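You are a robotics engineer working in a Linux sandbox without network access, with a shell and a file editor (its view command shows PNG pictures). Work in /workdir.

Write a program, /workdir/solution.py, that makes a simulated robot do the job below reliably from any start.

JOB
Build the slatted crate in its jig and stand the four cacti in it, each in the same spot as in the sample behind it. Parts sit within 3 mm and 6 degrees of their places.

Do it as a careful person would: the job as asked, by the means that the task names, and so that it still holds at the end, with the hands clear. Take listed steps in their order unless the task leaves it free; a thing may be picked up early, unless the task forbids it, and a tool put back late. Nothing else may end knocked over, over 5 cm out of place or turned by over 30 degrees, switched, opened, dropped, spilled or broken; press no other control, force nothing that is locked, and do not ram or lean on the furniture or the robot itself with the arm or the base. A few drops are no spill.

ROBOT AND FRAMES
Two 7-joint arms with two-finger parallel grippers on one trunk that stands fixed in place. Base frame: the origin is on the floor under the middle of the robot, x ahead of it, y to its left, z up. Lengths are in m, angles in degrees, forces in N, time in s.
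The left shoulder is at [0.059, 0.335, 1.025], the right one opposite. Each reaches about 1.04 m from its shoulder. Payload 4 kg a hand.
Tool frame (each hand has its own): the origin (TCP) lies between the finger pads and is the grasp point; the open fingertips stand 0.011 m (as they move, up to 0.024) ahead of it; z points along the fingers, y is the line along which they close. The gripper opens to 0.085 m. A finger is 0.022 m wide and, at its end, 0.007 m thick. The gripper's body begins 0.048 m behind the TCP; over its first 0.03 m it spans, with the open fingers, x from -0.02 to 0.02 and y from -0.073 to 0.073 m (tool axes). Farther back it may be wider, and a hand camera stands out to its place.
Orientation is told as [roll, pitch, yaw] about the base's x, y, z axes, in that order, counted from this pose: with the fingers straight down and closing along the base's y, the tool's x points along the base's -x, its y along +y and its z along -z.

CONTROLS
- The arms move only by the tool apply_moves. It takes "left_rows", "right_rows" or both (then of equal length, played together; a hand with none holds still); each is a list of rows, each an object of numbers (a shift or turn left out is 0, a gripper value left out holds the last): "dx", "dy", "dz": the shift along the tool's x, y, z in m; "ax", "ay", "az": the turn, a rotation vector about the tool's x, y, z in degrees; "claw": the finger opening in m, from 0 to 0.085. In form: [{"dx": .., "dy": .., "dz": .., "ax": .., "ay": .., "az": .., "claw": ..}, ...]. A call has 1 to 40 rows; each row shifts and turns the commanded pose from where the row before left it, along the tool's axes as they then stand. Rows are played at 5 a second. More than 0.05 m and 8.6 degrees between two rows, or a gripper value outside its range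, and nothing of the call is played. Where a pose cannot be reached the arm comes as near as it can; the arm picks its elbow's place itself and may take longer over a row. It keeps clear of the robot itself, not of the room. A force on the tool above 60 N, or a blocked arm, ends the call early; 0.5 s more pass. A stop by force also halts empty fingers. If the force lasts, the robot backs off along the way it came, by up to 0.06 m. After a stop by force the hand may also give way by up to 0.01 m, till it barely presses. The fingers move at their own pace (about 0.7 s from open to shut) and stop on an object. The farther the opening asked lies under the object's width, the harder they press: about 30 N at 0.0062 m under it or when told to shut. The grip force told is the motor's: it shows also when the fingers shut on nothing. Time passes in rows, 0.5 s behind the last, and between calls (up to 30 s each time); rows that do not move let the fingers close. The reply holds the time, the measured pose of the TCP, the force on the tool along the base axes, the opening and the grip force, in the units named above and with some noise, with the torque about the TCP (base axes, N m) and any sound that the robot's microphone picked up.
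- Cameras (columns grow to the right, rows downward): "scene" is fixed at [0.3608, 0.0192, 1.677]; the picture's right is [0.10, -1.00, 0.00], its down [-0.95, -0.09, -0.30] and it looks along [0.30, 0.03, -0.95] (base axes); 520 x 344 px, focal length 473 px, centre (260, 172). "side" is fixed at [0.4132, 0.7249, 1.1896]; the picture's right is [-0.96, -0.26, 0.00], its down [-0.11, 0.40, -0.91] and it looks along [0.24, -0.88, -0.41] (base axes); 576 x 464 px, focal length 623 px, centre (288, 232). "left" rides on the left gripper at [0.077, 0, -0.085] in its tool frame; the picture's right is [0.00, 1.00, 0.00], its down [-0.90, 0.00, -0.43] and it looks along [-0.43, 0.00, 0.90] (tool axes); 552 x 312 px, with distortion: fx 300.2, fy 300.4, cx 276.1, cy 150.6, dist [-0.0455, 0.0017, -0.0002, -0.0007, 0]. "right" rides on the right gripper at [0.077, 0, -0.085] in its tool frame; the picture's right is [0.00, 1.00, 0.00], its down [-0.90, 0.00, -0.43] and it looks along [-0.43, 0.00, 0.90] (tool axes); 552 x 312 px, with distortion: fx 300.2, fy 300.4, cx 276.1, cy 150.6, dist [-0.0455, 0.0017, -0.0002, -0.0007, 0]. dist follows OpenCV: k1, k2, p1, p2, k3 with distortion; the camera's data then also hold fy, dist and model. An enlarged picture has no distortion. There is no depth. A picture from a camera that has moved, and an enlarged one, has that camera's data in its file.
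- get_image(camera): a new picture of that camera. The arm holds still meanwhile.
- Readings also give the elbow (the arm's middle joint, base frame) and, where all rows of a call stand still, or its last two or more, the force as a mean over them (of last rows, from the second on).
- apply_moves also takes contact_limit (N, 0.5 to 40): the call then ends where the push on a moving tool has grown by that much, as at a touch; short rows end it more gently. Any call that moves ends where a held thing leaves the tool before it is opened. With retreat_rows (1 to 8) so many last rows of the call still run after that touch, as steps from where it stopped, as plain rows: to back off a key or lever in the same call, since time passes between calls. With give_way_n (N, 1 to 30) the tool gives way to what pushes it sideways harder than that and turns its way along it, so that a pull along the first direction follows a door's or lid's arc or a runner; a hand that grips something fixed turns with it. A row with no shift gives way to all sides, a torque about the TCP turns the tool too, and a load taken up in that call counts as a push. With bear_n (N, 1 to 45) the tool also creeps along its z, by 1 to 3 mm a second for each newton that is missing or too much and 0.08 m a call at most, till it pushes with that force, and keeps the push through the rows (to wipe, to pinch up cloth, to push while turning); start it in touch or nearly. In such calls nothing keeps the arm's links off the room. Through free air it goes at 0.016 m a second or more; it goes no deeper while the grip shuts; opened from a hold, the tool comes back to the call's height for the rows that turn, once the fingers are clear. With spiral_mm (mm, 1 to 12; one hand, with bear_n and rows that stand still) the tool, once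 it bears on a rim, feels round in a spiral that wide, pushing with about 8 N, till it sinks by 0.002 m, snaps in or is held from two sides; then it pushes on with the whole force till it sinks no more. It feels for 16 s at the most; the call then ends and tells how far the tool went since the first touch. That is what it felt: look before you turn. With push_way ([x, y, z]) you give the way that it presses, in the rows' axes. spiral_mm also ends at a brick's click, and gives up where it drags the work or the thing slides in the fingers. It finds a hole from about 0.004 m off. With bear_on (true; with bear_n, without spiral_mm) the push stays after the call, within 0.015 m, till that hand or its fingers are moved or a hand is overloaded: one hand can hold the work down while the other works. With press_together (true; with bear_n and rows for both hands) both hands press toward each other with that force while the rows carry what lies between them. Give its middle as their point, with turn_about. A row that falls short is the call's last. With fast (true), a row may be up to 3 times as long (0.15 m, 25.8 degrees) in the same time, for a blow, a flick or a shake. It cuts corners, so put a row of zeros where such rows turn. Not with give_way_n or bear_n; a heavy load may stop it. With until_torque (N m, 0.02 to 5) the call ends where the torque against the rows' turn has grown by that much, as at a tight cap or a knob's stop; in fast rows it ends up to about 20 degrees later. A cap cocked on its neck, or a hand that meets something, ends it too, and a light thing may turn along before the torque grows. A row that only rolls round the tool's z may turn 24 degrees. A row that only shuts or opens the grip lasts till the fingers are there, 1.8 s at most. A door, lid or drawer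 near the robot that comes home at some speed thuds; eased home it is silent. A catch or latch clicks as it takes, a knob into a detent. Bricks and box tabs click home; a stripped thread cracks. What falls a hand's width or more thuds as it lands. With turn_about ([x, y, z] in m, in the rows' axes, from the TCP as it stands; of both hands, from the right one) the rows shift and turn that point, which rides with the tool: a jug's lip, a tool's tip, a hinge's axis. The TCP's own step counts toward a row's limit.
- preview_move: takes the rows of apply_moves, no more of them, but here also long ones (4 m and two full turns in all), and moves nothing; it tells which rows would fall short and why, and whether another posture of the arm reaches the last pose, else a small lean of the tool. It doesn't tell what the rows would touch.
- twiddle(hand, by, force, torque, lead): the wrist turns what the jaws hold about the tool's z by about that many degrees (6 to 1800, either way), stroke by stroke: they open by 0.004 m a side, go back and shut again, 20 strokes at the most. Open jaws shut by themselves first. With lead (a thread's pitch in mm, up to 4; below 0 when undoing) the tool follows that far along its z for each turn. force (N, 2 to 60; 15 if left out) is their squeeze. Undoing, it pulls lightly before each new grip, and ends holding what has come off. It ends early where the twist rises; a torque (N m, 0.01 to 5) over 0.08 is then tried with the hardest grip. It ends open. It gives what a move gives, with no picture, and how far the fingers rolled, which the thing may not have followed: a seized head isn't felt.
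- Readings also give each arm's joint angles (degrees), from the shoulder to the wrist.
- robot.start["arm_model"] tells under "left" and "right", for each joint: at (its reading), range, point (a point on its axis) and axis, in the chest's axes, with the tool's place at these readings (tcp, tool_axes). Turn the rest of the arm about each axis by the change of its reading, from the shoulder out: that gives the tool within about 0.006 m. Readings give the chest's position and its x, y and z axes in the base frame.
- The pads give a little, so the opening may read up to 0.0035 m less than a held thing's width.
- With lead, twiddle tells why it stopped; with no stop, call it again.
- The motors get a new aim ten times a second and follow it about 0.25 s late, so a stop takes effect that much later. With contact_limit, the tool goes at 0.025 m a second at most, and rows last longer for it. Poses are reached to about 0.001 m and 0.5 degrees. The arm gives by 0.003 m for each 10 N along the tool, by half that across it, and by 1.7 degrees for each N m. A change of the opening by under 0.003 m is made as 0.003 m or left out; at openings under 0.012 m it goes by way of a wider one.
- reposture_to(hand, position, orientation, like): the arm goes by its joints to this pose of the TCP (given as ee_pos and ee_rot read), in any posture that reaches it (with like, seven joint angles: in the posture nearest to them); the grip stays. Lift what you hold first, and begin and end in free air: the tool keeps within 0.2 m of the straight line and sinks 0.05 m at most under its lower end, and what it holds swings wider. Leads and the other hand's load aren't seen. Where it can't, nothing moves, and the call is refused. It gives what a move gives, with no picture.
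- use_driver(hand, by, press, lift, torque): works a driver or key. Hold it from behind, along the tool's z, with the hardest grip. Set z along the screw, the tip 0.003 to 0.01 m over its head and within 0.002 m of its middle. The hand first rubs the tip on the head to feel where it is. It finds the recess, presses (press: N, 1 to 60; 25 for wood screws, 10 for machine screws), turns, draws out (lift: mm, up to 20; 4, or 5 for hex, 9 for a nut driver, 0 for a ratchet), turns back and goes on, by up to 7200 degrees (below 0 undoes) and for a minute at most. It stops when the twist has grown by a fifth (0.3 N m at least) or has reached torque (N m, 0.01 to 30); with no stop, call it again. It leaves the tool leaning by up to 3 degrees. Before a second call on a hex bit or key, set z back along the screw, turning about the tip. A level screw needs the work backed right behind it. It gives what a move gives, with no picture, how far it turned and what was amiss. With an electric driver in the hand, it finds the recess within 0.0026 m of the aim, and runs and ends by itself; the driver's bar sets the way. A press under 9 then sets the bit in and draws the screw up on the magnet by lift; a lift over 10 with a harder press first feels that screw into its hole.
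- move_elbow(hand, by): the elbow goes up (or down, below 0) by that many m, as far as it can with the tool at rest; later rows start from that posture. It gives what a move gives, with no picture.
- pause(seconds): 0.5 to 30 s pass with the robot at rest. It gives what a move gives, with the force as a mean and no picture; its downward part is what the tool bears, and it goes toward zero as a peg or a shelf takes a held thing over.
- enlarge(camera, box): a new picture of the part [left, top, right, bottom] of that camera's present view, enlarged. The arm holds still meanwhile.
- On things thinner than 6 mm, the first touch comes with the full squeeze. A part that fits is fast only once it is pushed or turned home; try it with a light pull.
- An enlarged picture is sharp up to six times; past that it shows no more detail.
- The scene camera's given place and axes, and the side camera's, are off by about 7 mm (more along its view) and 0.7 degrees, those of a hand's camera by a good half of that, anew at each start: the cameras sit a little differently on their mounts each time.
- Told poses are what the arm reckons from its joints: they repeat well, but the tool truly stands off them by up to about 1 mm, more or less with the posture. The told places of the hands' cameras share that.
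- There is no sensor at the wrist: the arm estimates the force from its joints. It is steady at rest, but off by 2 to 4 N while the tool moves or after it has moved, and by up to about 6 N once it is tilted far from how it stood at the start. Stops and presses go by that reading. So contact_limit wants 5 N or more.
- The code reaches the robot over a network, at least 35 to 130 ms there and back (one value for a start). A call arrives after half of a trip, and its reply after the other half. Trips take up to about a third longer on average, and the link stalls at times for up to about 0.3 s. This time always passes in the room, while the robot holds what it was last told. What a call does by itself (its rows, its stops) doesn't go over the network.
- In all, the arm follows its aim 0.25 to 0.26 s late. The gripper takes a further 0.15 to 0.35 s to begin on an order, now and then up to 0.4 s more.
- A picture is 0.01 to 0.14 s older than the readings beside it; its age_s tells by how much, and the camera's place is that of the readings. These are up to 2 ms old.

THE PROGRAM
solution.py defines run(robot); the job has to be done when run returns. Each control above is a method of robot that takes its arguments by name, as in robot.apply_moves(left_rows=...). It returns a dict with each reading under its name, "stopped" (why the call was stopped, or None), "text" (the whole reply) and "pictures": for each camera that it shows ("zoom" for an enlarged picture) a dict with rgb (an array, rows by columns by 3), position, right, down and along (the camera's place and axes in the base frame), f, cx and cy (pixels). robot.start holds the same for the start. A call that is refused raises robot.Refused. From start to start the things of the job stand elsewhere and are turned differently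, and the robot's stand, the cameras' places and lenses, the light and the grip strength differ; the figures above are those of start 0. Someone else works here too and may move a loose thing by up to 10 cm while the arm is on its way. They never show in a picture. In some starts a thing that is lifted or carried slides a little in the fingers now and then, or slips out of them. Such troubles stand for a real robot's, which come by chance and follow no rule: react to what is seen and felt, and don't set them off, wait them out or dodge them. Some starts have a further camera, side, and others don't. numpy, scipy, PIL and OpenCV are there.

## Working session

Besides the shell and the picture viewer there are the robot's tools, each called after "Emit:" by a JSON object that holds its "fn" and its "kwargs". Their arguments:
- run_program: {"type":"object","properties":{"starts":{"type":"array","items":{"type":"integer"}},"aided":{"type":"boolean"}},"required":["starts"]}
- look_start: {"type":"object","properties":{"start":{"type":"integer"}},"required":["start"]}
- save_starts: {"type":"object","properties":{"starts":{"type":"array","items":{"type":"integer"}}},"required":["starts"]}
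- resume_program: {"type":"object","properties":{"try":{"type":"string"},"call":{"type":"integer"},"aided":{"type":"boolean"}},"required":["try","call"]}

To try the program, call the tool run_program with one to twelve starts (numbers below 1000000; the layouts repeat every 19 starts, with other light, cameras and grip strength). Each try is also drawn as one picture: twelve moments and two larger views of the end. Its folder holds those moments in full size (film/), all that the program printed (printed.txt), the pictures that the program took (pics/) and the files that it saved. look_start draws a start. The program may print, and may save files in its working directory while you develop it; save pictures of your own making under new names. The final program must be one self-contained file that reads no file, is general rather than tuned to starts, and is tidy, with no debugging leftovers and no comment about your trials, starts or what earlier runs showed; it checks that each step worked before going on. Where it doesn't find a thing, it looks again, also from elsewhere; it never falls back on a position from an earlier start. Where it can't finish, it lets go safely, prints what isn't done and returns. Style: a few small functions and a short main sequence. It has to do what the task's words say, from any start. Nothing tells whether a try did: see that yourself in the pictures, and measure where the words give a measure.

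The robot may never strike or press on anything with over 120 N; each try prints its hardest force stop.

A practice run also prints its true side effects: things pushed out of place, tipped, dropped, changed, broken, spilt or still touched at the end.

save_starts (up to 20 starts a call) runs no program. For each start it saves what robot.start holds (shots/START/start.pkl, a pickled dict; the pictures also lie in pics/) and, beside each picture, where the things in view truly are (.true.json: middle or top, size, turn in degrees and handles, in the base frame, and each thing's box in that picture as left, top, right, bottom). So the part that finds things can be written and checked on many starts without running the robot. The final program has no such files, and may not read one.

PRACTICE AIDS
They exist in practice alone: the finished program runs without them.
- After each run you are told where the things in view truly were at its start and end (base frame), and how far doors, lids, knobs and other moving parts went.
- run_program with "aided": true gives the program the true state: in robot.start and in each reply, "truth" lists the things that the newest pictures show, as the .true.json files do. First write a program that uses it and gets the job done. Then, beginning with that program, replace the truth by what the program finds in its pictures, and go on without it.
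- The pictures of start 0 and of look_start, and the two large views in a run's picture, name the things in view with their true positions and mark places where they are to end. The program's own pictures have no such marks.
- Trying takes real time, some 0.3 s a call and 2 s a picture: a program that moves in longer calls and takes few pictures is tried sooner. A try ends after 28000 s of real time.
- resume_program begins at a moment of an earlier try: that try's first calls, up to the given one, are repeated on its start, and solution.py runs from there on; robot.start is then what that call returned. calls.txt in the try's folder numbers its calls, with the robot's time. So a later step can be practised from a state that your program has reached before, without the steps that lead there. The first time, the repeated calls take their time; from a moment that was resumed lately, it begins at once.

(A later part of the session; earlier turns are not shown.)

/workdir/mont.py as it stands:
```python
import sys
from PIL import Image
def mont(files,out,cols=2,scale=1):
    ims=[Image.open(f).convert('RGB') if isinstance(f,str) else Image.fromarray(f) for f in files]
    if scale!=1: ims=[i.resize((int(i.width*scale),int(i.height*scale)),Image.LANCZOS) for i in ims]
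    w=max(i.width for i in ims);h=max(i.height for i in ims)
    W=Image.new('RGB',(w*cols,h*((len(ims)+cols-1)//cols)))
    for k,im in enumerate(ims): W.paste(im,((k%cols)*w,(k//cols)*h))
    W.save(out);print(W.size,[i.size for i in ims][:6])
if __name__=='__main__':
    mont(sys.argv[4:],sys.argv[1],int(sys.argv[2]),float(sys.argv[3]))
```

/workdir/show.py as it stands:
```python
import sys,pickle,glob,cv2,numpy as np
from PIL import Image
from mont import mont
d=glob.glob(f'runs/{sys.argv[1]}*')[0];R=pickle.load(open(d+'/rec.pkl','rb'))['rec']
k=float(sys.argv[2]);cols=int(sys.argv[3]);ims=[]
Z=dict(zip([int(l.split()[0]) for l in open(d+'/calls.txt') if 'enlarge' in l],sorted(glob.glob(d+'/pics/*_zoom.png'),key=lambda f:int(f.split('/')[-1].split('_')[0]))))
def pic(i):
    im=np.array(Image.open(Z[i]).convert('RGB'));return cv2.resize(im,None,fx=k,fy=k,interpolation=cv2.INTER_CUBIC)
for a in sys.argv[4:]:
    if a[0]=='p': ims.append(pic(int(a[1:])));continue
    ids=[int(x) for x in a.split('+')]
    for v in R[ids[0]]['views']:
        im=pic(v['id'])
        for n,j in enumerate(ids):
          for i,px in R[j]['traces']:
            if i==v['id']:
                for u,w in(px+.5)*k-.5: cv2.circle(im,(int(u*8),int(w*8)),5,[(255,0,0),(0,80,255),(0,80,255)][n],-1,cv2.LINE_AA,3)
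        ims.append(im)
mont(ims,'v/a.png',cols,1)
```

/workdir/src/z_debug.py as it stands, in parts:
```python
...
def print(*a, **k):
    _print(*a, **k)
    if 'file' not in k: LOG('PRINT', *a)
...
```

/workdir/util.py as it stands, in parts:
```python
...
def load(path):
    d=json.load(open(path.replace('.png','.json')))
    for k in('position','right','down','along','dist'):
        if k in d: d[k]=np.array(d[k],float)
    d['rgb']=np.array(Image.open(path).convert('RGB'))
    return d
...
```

View /workdir/v/a.png

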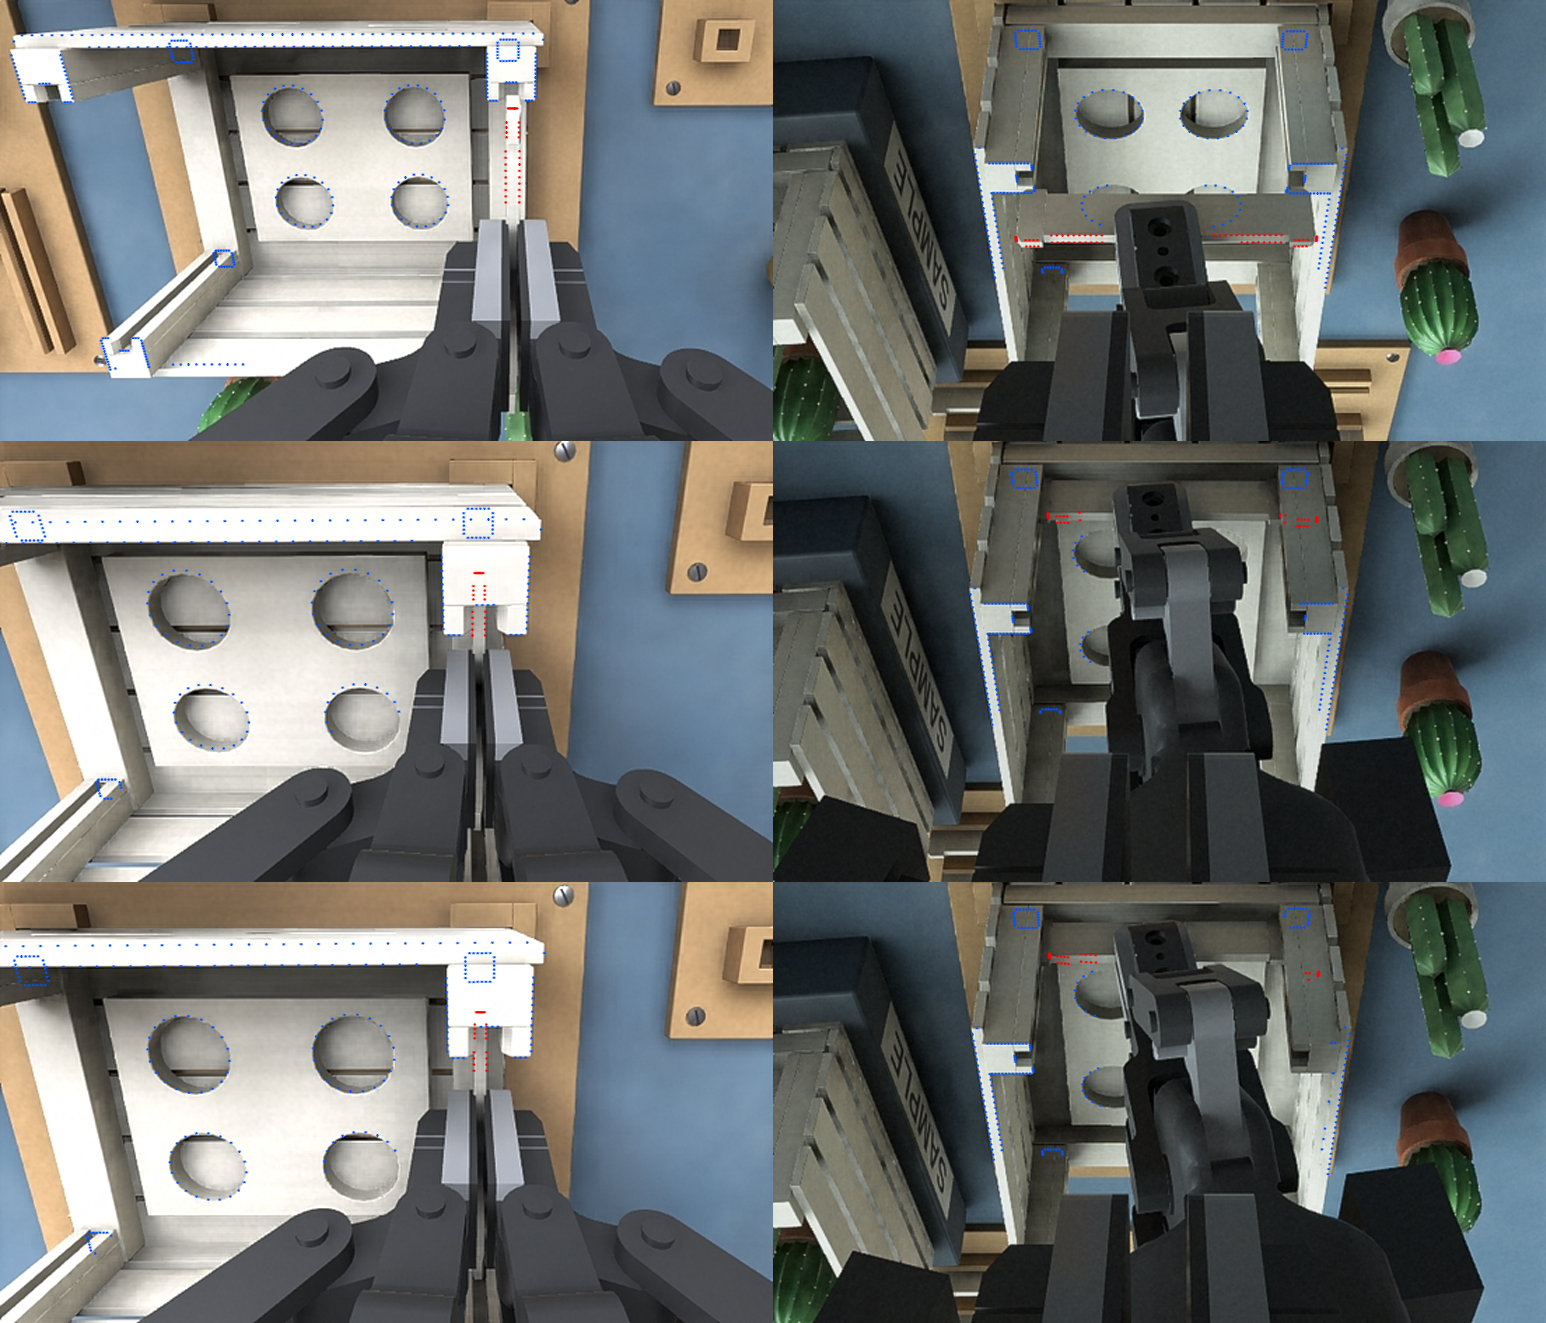

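```bash
cd /workdir && python3 show.py 012 1.4 2 31 43 49
```

```text
(1546, 1323) [(773, 441), (773, 441), (773, 441), (773, 441), (773, 441), (773, 441)]
```

View /workdir/v/a.png

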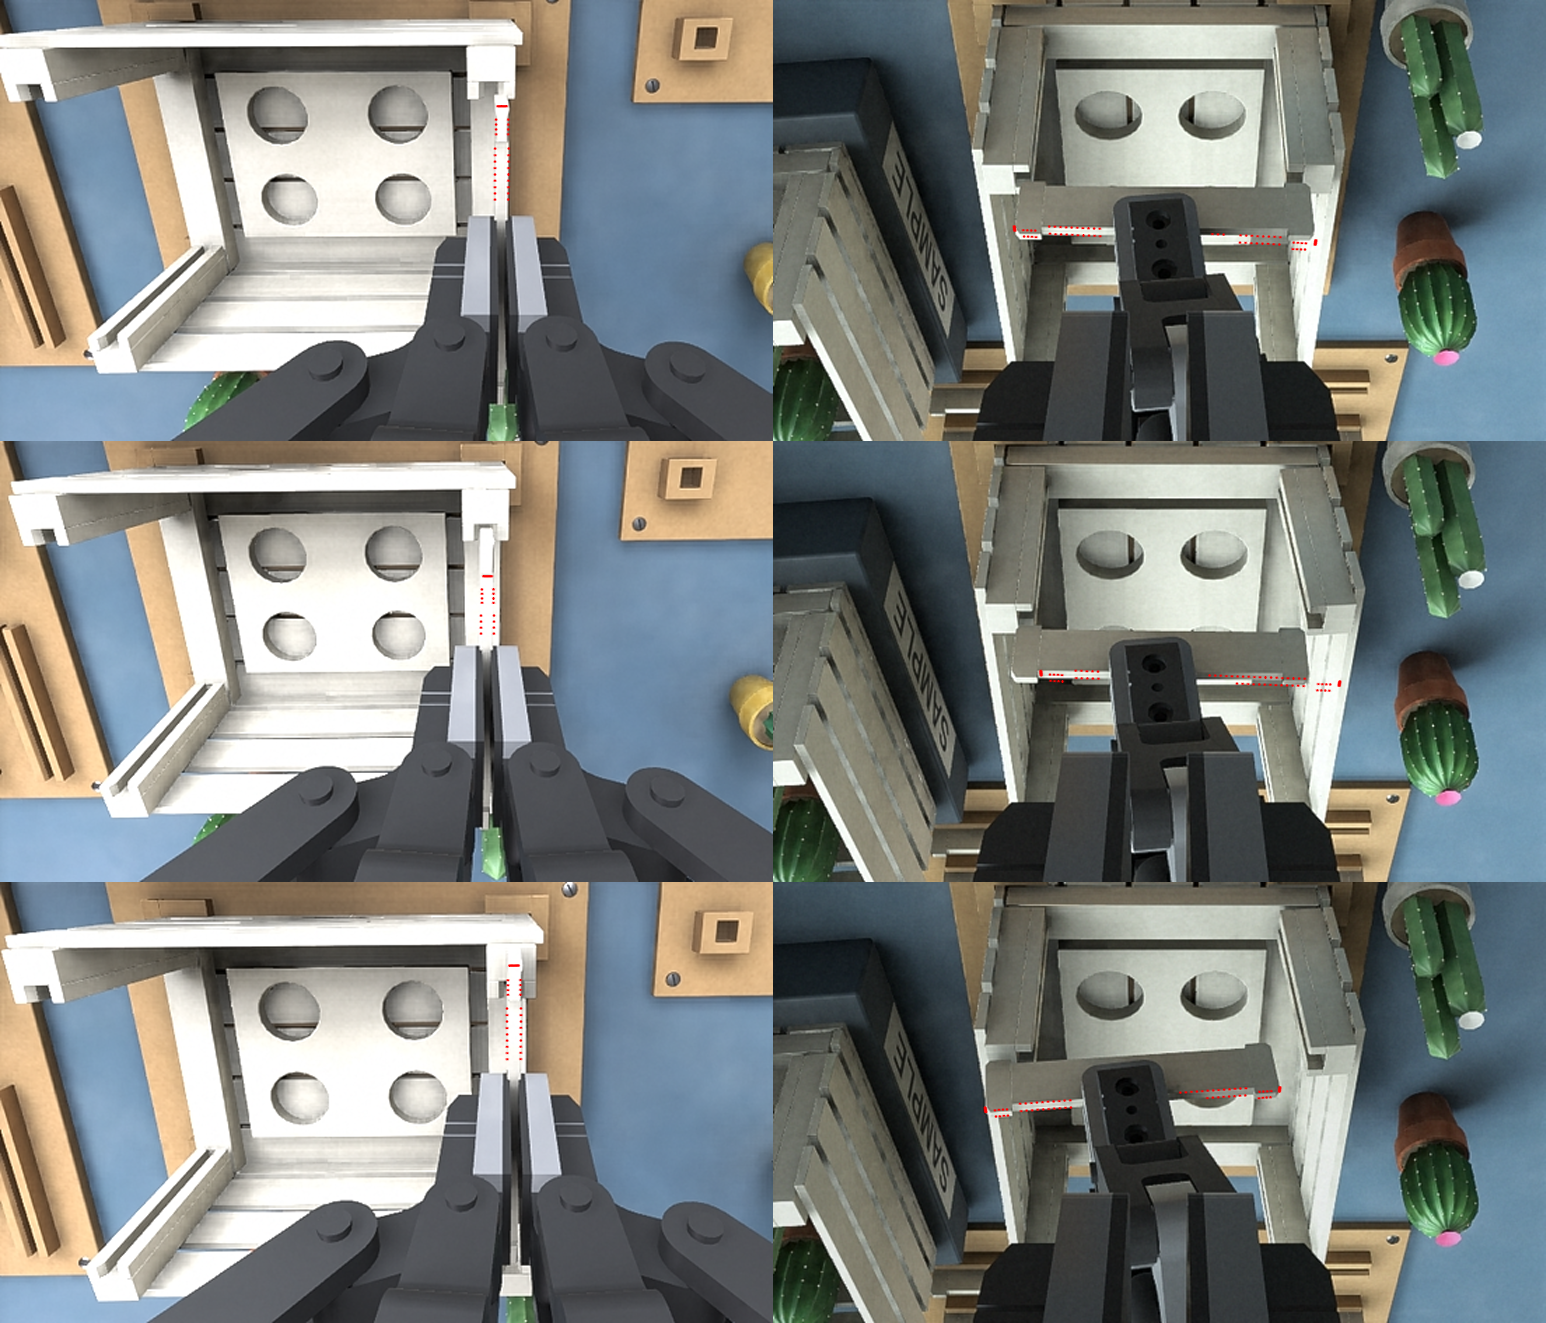

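```bash
cd /workdir && diff runs/012_start16/solution.py <(cat final.py src/z_debug.py) | head -40; grep -n "^13[7-9] \|^14[0-2] " runs/012_start16/calls.txt | cut -c1-400; grep -n "slip\|left the" runs/011_start16/log.txt | cut -c1-400; tail -12 runs/011_start16/log.txt | cut -c1-250
```

```text
137:137 177.7 s apply_moves
138:138 180.8 s apply_moves
139:139 180.9 s enlarge
140:140 181.0 s enlarge
141:141 182.8 s apply_moves
142:142 184.0 s apply_moves
  224 plan end slat ('0.0', 'left', array([  0.,   6., 180.]), array([  0. ,   6. , 179.7]), 3, array([677.7,   1.9, 757.4])) 0.0s
  239   L18 look_ov [169] end slat d [-2.4 -2.5  0.1 -0.   0.  -0.2] 0.94 [626.6 209.5 744.6  -0.    0.   -0.2] true [626. 209. 744.] top 754 yaw -90.0 tilt 0
  243   #171 apply left 8 [626.2 209.1 768.6] F [1.5, 0.8, 0.1] w 14.0  
  244   #172 apply left  [626.3 209.1 768.7] F [1.5, 0.8, 0.2] w 2.8  
  247   #174 apply left  [626.9 209.7 798.7] F [1.3, 0.7, -1.3] w 0.0  
  247 plan end slat ('0.0', 'left', array([  0. ,   6. , 179.8]), array([  0. ,   6. , 179.7]), 3, array([677.7,   1.9, 757.4])) 0.0s
  263   L19 measure [181] marks d [1.7 0.5 0.2 0.  0.1 0.6] 0.69  
  263   L20 measure [182] marks d [ 0.7 -2.9  1.7 -0.   0.   0. ] 0.58  
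  263   L21 measure [181, 182] end slat d [ 3.9  0.7  1.7  0.   1.4 -0.4] 0.23 [674.    1.4 822.5   0.1  -1.3  -1. ] true [626. 209. 745.] top 754 yaw -90.0 tilt 0
  263 PRINT end slat: it cannot be seen in the hand
  263 PRINT Not done: it cannot be seen in the hand
  280 real time 245
```

```bash
cd /workdir && cat > solution.py <<'EOF'
def show(tag, r):
    print(tag, r['right_ee_pos'], r['right_wrist_force'], r['right_gripper_width'], r['stopped'], '|', [l[:330] for l in r['text'].split('\n') if l.strip() and not l.startswith(('time','left_','right_','chest','right joints'))], r['time'])
def run(robot):
    show('start', robot.start)
    show('push', robot.apply_moves(right_rows=[{'dz':0.0014}]*12+[{'dx':0.0}], contact_limit=28))
    show('zero', robot.apply_moves(right_rows=[{'dx':0.0}]*3))
    show('open', robot.apply_moves(right_rows=[{'claw':0.013},{'dx':0.0}]))
    show('up', robot.apply_moves(right_rows=[{'dz':-0.006}]*2+[{'dx':0.0}]))
    show('up', robot.apply_moves(right_rows=[{'dz':-0.006}]*2+[{'dx':0.0}]))
EOF
```

```text
(no output)
```

Emit:
{"fn": "resume_program", "kwargs": {"try": "012_start16", "call": 137}}

```text
start 16: the program ran to its end; ended at 186 s after 5 calls; force stops 0; side effects: none; picture: runs/013_start16/film.png
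truly, at the start (base frame, m): slatted crate side middle [0.726, -0.135, 0.769], turned -90.0 degrees; slatted crate side middle [0.774, -0.135, 0.769], turned -90.0 degrees; eared end slat middle [0.626, 0.281, 0.744], turned -90.0 degrees; eared end slat middle [0.626, 0.245, 0.744], turned -90.0 degrees; eared end slat middle [0.626, 0.209, 0.744], turned -90.0 degrees; eared end slat middle [0.74, 0.281, 0.744], turned -90.0 degrees; eared end slat middle [0.74, 0.245, 0.744], turned -90.0 degrees; eared end slat middle [0.74, 0.209, 0.744], turned -90.0 degrees; big potted barrel cactus middle [0.577, 0.111, 0.76], turned 159.0 degrees; big potted cluster cactus middle [0.597, -0.006, 0.77], turned -15.0 degrees; big potted saguaro cactus middle [0.582, -0.21, 0.777], turned 175.0 degrees; big potted column cactus middle [0.624, -0.123, 0.772], turned -45.0 degrees; crate floor middle [0.678, 0.06, 0.742], turned -90.0 degrees; dresser cornice middle [0.537, 0.45, 0.739], turned -90.0 degrees; dresser shelf middle [0.601, 0.435, 0.748], turned -90.0 degrees; dresser shelf middle [0.659, 0.435, 0.748], turned -90.0 degrees
truly, at the end (base frame, m): slatted crate side middle [0.635, 0.06, 0.773], turned 90.0 degrees; slatted crate side middle [0.774, -0.135, 0.769], turned -90.0 degrees; eared end slat middle [0.626, 0.281, 0.744], turned -90.0 degrees; eared end slat middle [0.626, 0.245, 0.744], turned -90.0 degrees; eared end slat middle [0.626, 0.209, 0.744], turned -90.0 degrees; eared end slat middle [0.74, 0.281, 0.744], turned -90.0 degrees; eared end slat middle [0.74, 0.245, 0.744], turned -90.0 degrees; eared end slat middle [0.74, 0.209, 0.744], turned -90.0 degrees; big potted barrel cactus middle [0.577, 0.111, 0.76], turned 159.0 degrees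; big potted cluster cactus middle [0.597, -0.006, 0.77], turned -15.0 degrees; big potted saguaro cactus middle [0.582, -0.21, 0.777], turned 175.0 degrees; big potted column cactus middle [0.624, -0.123, 0.772], turned -45.0 degrees; crate floor middle [0.679, 0.06, 0.742], turned -90.0 degrees; finished sample crate middle [0.828, 0.106, 0.792], turned -85.0 degrees; dresser shelf middle [0.659, 0.435, 0.748], turned -90.0 degrees; dresser shelf middle [0.601, 0.435, 0.748], turned -90.0 degrees
start [0.6279, 0.0596, 0.8157] [0.2, -0.7, 2.7] 0.0028 None | [] 177.7
push [0.6284, 0.0601, 0.8123] [-3.3, -5.3, 19.6] 0.0028 None | [] 180.8
zero [0.6285, 0.0602, 0.8123] [-3.3, -5.1, 19.5] 0.0028 None | [] 182.0
open [0.6285, 0.0598, 0.8123] [1.8, -0.7, 2.2] 0.0128 None | [] 183.8
up [0.6274, 0.0602, 0.8112] [2.1, -1.8, 0.5] 0.0128 None | [] 184.9
up [0.6281, 0.0603, 0.8235] [1.7, -0.7, -1.0] 0.0128 None | [] 186.1
```

```bash
cd /workdir && cat > solution.py <<'EOF'
import numpy as np
from scipy.spatial.transform import Rotation
def show(tag, r):
    t=[(x['centre'],x['foot_top_z'],x['tilt']) for x in r.get('truth',[]) if 'side' in x['name']]
    print(tag, r['right_ee_pos'], r['right_ee_rot'], r['right_wrist_force'], r['right_gripper_width'], r['stopped'], '|', [l[:330] for l in r['text'].split('\n') if l.strip() and not l.startswith(('time','left_','right_','chest','right joints'))], r['time'], t[-1:])
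def run(robot):
    show('start', robot.start)
    R=Rotation.from_euler('xyz',robot.start['right_ee_rot'],degrees=True).as_matrix()@np.diag([-1,1,-1])
    d=R.T@[0,0,-1]
    row=lambda s: dict(dx=float(d[0]*s),dy=float(d[1]*s),dz=float(d[2]*s))
    show('bear', robot.apply_moves(right_rows=[{'dx':0.0}]*8, bear_n=25, push_way=list(map(float,d))))
    show('zero', robot.apply_moves(right_rows=[{'dx':0.0}]*3))
    show('pic', robot.get_image(camera='left'))
    show('open', robot.apply_moves(right_rows=[{'claw':0.013},{'dx':0.0}]))
    show('up', robot.apply_moves(right_rows=[row(-0.006)]*2+[{'dx':0.0}]))
    show('pic', robot.get_image(camera='left'))
EOF
```

```text
(no output)
```

Emit:
{"fn": "resume_program", "kwargs": {"try": "012_start16", "call": 166, "aided": true}}

```text
start 16: the program crashed; ended at 224 s after 3 calls; force stops 0; side effects: crate wall is still touched; picture: runs/014_start16/film.png
truly, at the start (base frame, m): slatted crate side middle [0.726, -0.135, 0.769], turned -90.0 degrees; slatted crate side middle [0.774, -0.135, 0.769], turned -90.0 degrees; eared end slat middle [0.626, 0.281, 0.744], turned -90.0 degrees; eared end slat middle [0.626, 0.245, 0.744], turned -90.0 degrees; eared end slat middle [0.626, 0.209, 0.744], turned -90.0 degrees; eared end slat middle [0.74, 0.281, 0.744], turned -90.0 degrees; eared end slat middle [0.74, 0.245, 0.744], turned -90.0 degrees; eared end slat middle [0.74, 0.209, 0.744], turned -90.0 degrees; big potted barrel cactus middle [0.577, 0.111, 0.76], turned 159.0 degrees; big potted cluster cactus middle [0.597, -0.006, 0.77], turned -15.0 degrees; big potted saguaro cactus middle [0.582, -0.21, 0.777], turned 175.0 degrees; big potted column cactus middle [0.624,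 -0.123, 0.772], turned -45.0 degrees; crate floor middle [0.678, 0.06, 0.742], turned -90.0 degrees; dresser cornice middle [0.537, 0.45, 0.739], turned -90.0 degrees; dresser shelf middle [0.601, 0.435, 0.748], turned -90.0 degrees; dresser shelf middle [0.659, 0.435, 0.748], turned -90.0 degrees
truly, at the end (base frame, m): slatted crate side middle [0.635, 0.06, 0.775], turned 90.0 degrees; slatted crate side middle [0.724, 0.06, 0.774], turned -90.0 degrees; eared end slat middle [0.626, 0.281, 0.744], turned -90.0 degrees; eared end slat middle [0.626, 0.245, 0.744], turned -90.0 degrees; eared end slat middle [0.626, 0.209, 0.744], turned -90.0 degrees; eared end slat middle [0.74, 0.281, 0.744], turned -90.0 degrees; eared end slat middle [0.74, 0.245, 0.744], turned -90.0 degrees; eared end slat middle [0.74, 0.209, 0.744], turned -90.0 degrees; big potted barrel cactus middle [0.577, 0.111, 0.76], turned 159.0 degrees; big potted cluster cactus middle [0.597, -0.006, 0.77], turned -15.0 degrees; big potted saguaro cactus middle [0.582, -0.21, 0.777], turned 175.0 degrees; big potted column cactus middle [0.624, -0.123, 0.772], turned -45.0 degrees; crate floor middle [0.679, 0.06, 0.743], turned -90.0 degrees; finished sample crate middle [0.828, 0.106, 0.792], turned -85.0 degrees; plate rack middle [0.74, 0.435, 0.787], turned -90.0 degrees; dresser shelf middle [0.659, 0.435, 0.748], turned -90.0 degrees
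start [0.7292, 0.0532, 0.8093] [-0.3, 30.1, -89.8] [1.2, -2.1, 1.8] 0.0028 None | [] 220.6 [([0.723, 0.061, 0.775], [0.741, 0.809], 0)]
bear [0.7311, 0.0525, 0.8074] [-0.2, 30.8, -90.0] [-5.2, -7.6, 24.9] 0.0036 None | [] 222.8 [([0.724, 0.06, 0.774], [0.739, 0.809], 3)]
zero [0.7311, 0.0525, 0.8074] [-0.2, 30.8, -90.0] [-5.0, -7.4, 24.9] 0.0036 None | [] 223.9 [([0.724, 0.06, 0.774], [0.739, 0.809], 3)]
Traceback (most recent call last):
  File "solution.py", line 13, in run
    show('pic', robot.get_image(camera='left'))
    ~~~~^^^^^^^^^^^^^^^^^^^^^^^^^^^^^^^^^^^^^^^
  File "solution.py", line 5, in show
    print(tag, r['right_ee_pos'], r['right_ee_rot'], r['right_wrist_force'], r['right_gripper_width'], r['stopped'], '|', [l[:330] for l in r['text'].split('\n') if l.strip() and not l.startswith(('time','left_','right_','chest','right joints'))], r['time'], t[-1:])
               ~^^^^^^^^^^^^^^^^
KeyError: 'right_ee_pos'
```

```bash
cd /workdir && cat > tr.py <<'EOF'
import sys,pickle,glob,numpy as np
d=glob.glob(f'runs/{sys.argv[1]}*')[0];R=pickle.load(open(d+'/rec.pkl','rb'))['rec']
keys=sys.argv[2].split(',');last=None
for i,r in enumerate(R):
    if not r['truth']: continue
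    s=' | '.join('%s %s z%s t%s y%s'%(x['name'].split()[-2 if 'cactus' in x['name'] else -1],[round(1000*v) for v in x['centre']],[round(1000*v) for v in x['foot_top_z']],x['tilt'],x['yaw']) for x in r['truth'] if any(k in x['name'] for k in keys) and 600<1000*x['centre'][0]<760)
    if s!=last: print(i,s)
    last=s
EOF
python3 tr.py 012 side,floor
```

```text
0 side [726, -135, 769] z[735, 803] t0 y-90.0 | floor [678, 60, 742] z[736, 748] t0 y-90.0
2 side [635, 61, 782] z[748, 816] t1 y90.0 | floor [678, 60, 742] z[736, 748] t0 y-90.0
5 side [634, 60, 786] z[752, 820] t0 y90.0 | floor [678, 60, 742] z[736, 748] t0 y-90.0
8 side [635, 60, 782] z[748, 816] t0 y90.0 | floor [678, 60, 742] z[736, 748] t0 y-90.0
11 side [635, 60, 786] z[752, 820] t0 y90.0 | floor [678, 60, 742] z[736, 748] t0 y-90.0
14 side [635, 60, 773] z[739, 807] t0 y90.0 | floor [679, 60, 742] z[736, 748] t0 y-90.0
18 side [635, 60, 773] z[739, 807] t0 y90.0 | side [721, 59, 784] z[750, 819] t1 y-90.0 | floor [679, 60, 742] z[736, 748] t0 y-90.0
21 side [635, 60, 773] z[739, 807] t0 y90.0 | side [722, 60, 784] z[750, 819] t1 y-90.0 | floor [679, 60, 742] z[736, 748] t0 y-90.0
24 side [635, 60, 774] z[740, 808] t1 y90.0 | side [723, 60, 774] z[739, 809] t2 y-90.0 | floor [679, 60, 742] z[736, 749] t1 y-90.0
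27 side [635, 60, 773] z[739, 807] t0 y90.0 | side [723, 60, 773] z[739, 807] t0 y-90.0 | floor [679, 60, 742] z[736, 748] t0 y-90.0
41 side [632, 60, 773] z[739, 808] t5 y90.0 | side [723, 60, 773] z[739, 807] t0 y-90.0 | floor [679, 60, 742] z[736, 748] t0 y-90.0
47 side [632, 60, 774] z[739, 808] t5 y90.0 | side [723, 60, 773] z[739, 807] t0 y-90.0 | floor [679, 60, 742] z[736, 748] t0 y-90.0
56 side [632, 60, 773] z[739, 808] t5 y90.0 | side [723, 60, 773] z[739, 807] t1 y-90.0 | floor [679, 60, 742] z[736, 748] t0 y-90.0
59 side [634, 63, 826] z[788, 865] t5 y89.0 | side [725, 60, 774] z[739, 808] t5 y-90.0 | floor [678, 60, 742] z[736, 748] t0 y-90.0
62 side [633, 62, 830] z[791, 868] t6 y89.0 | side [725, 60, 774] z[739, 808] t5 y-90.0 | floor [678, 60, 742] z[736, 748] t0 y-90.0
65 side [634, 60, 773] z[739, 807] t0 y90.0 | side [722, 60, 773] z[740, 807] t0 y-90.0 | floor [679, 60, 742] z[736, 748] t0 y-90.0
68 side [632, 60, 773] z[739, 808] t5 y90.0 | side [722, 60, 773] z[739, 807] t0 y-90.0 | floor [678, 60, 742] z[736, 748] t0 y-90.0
```

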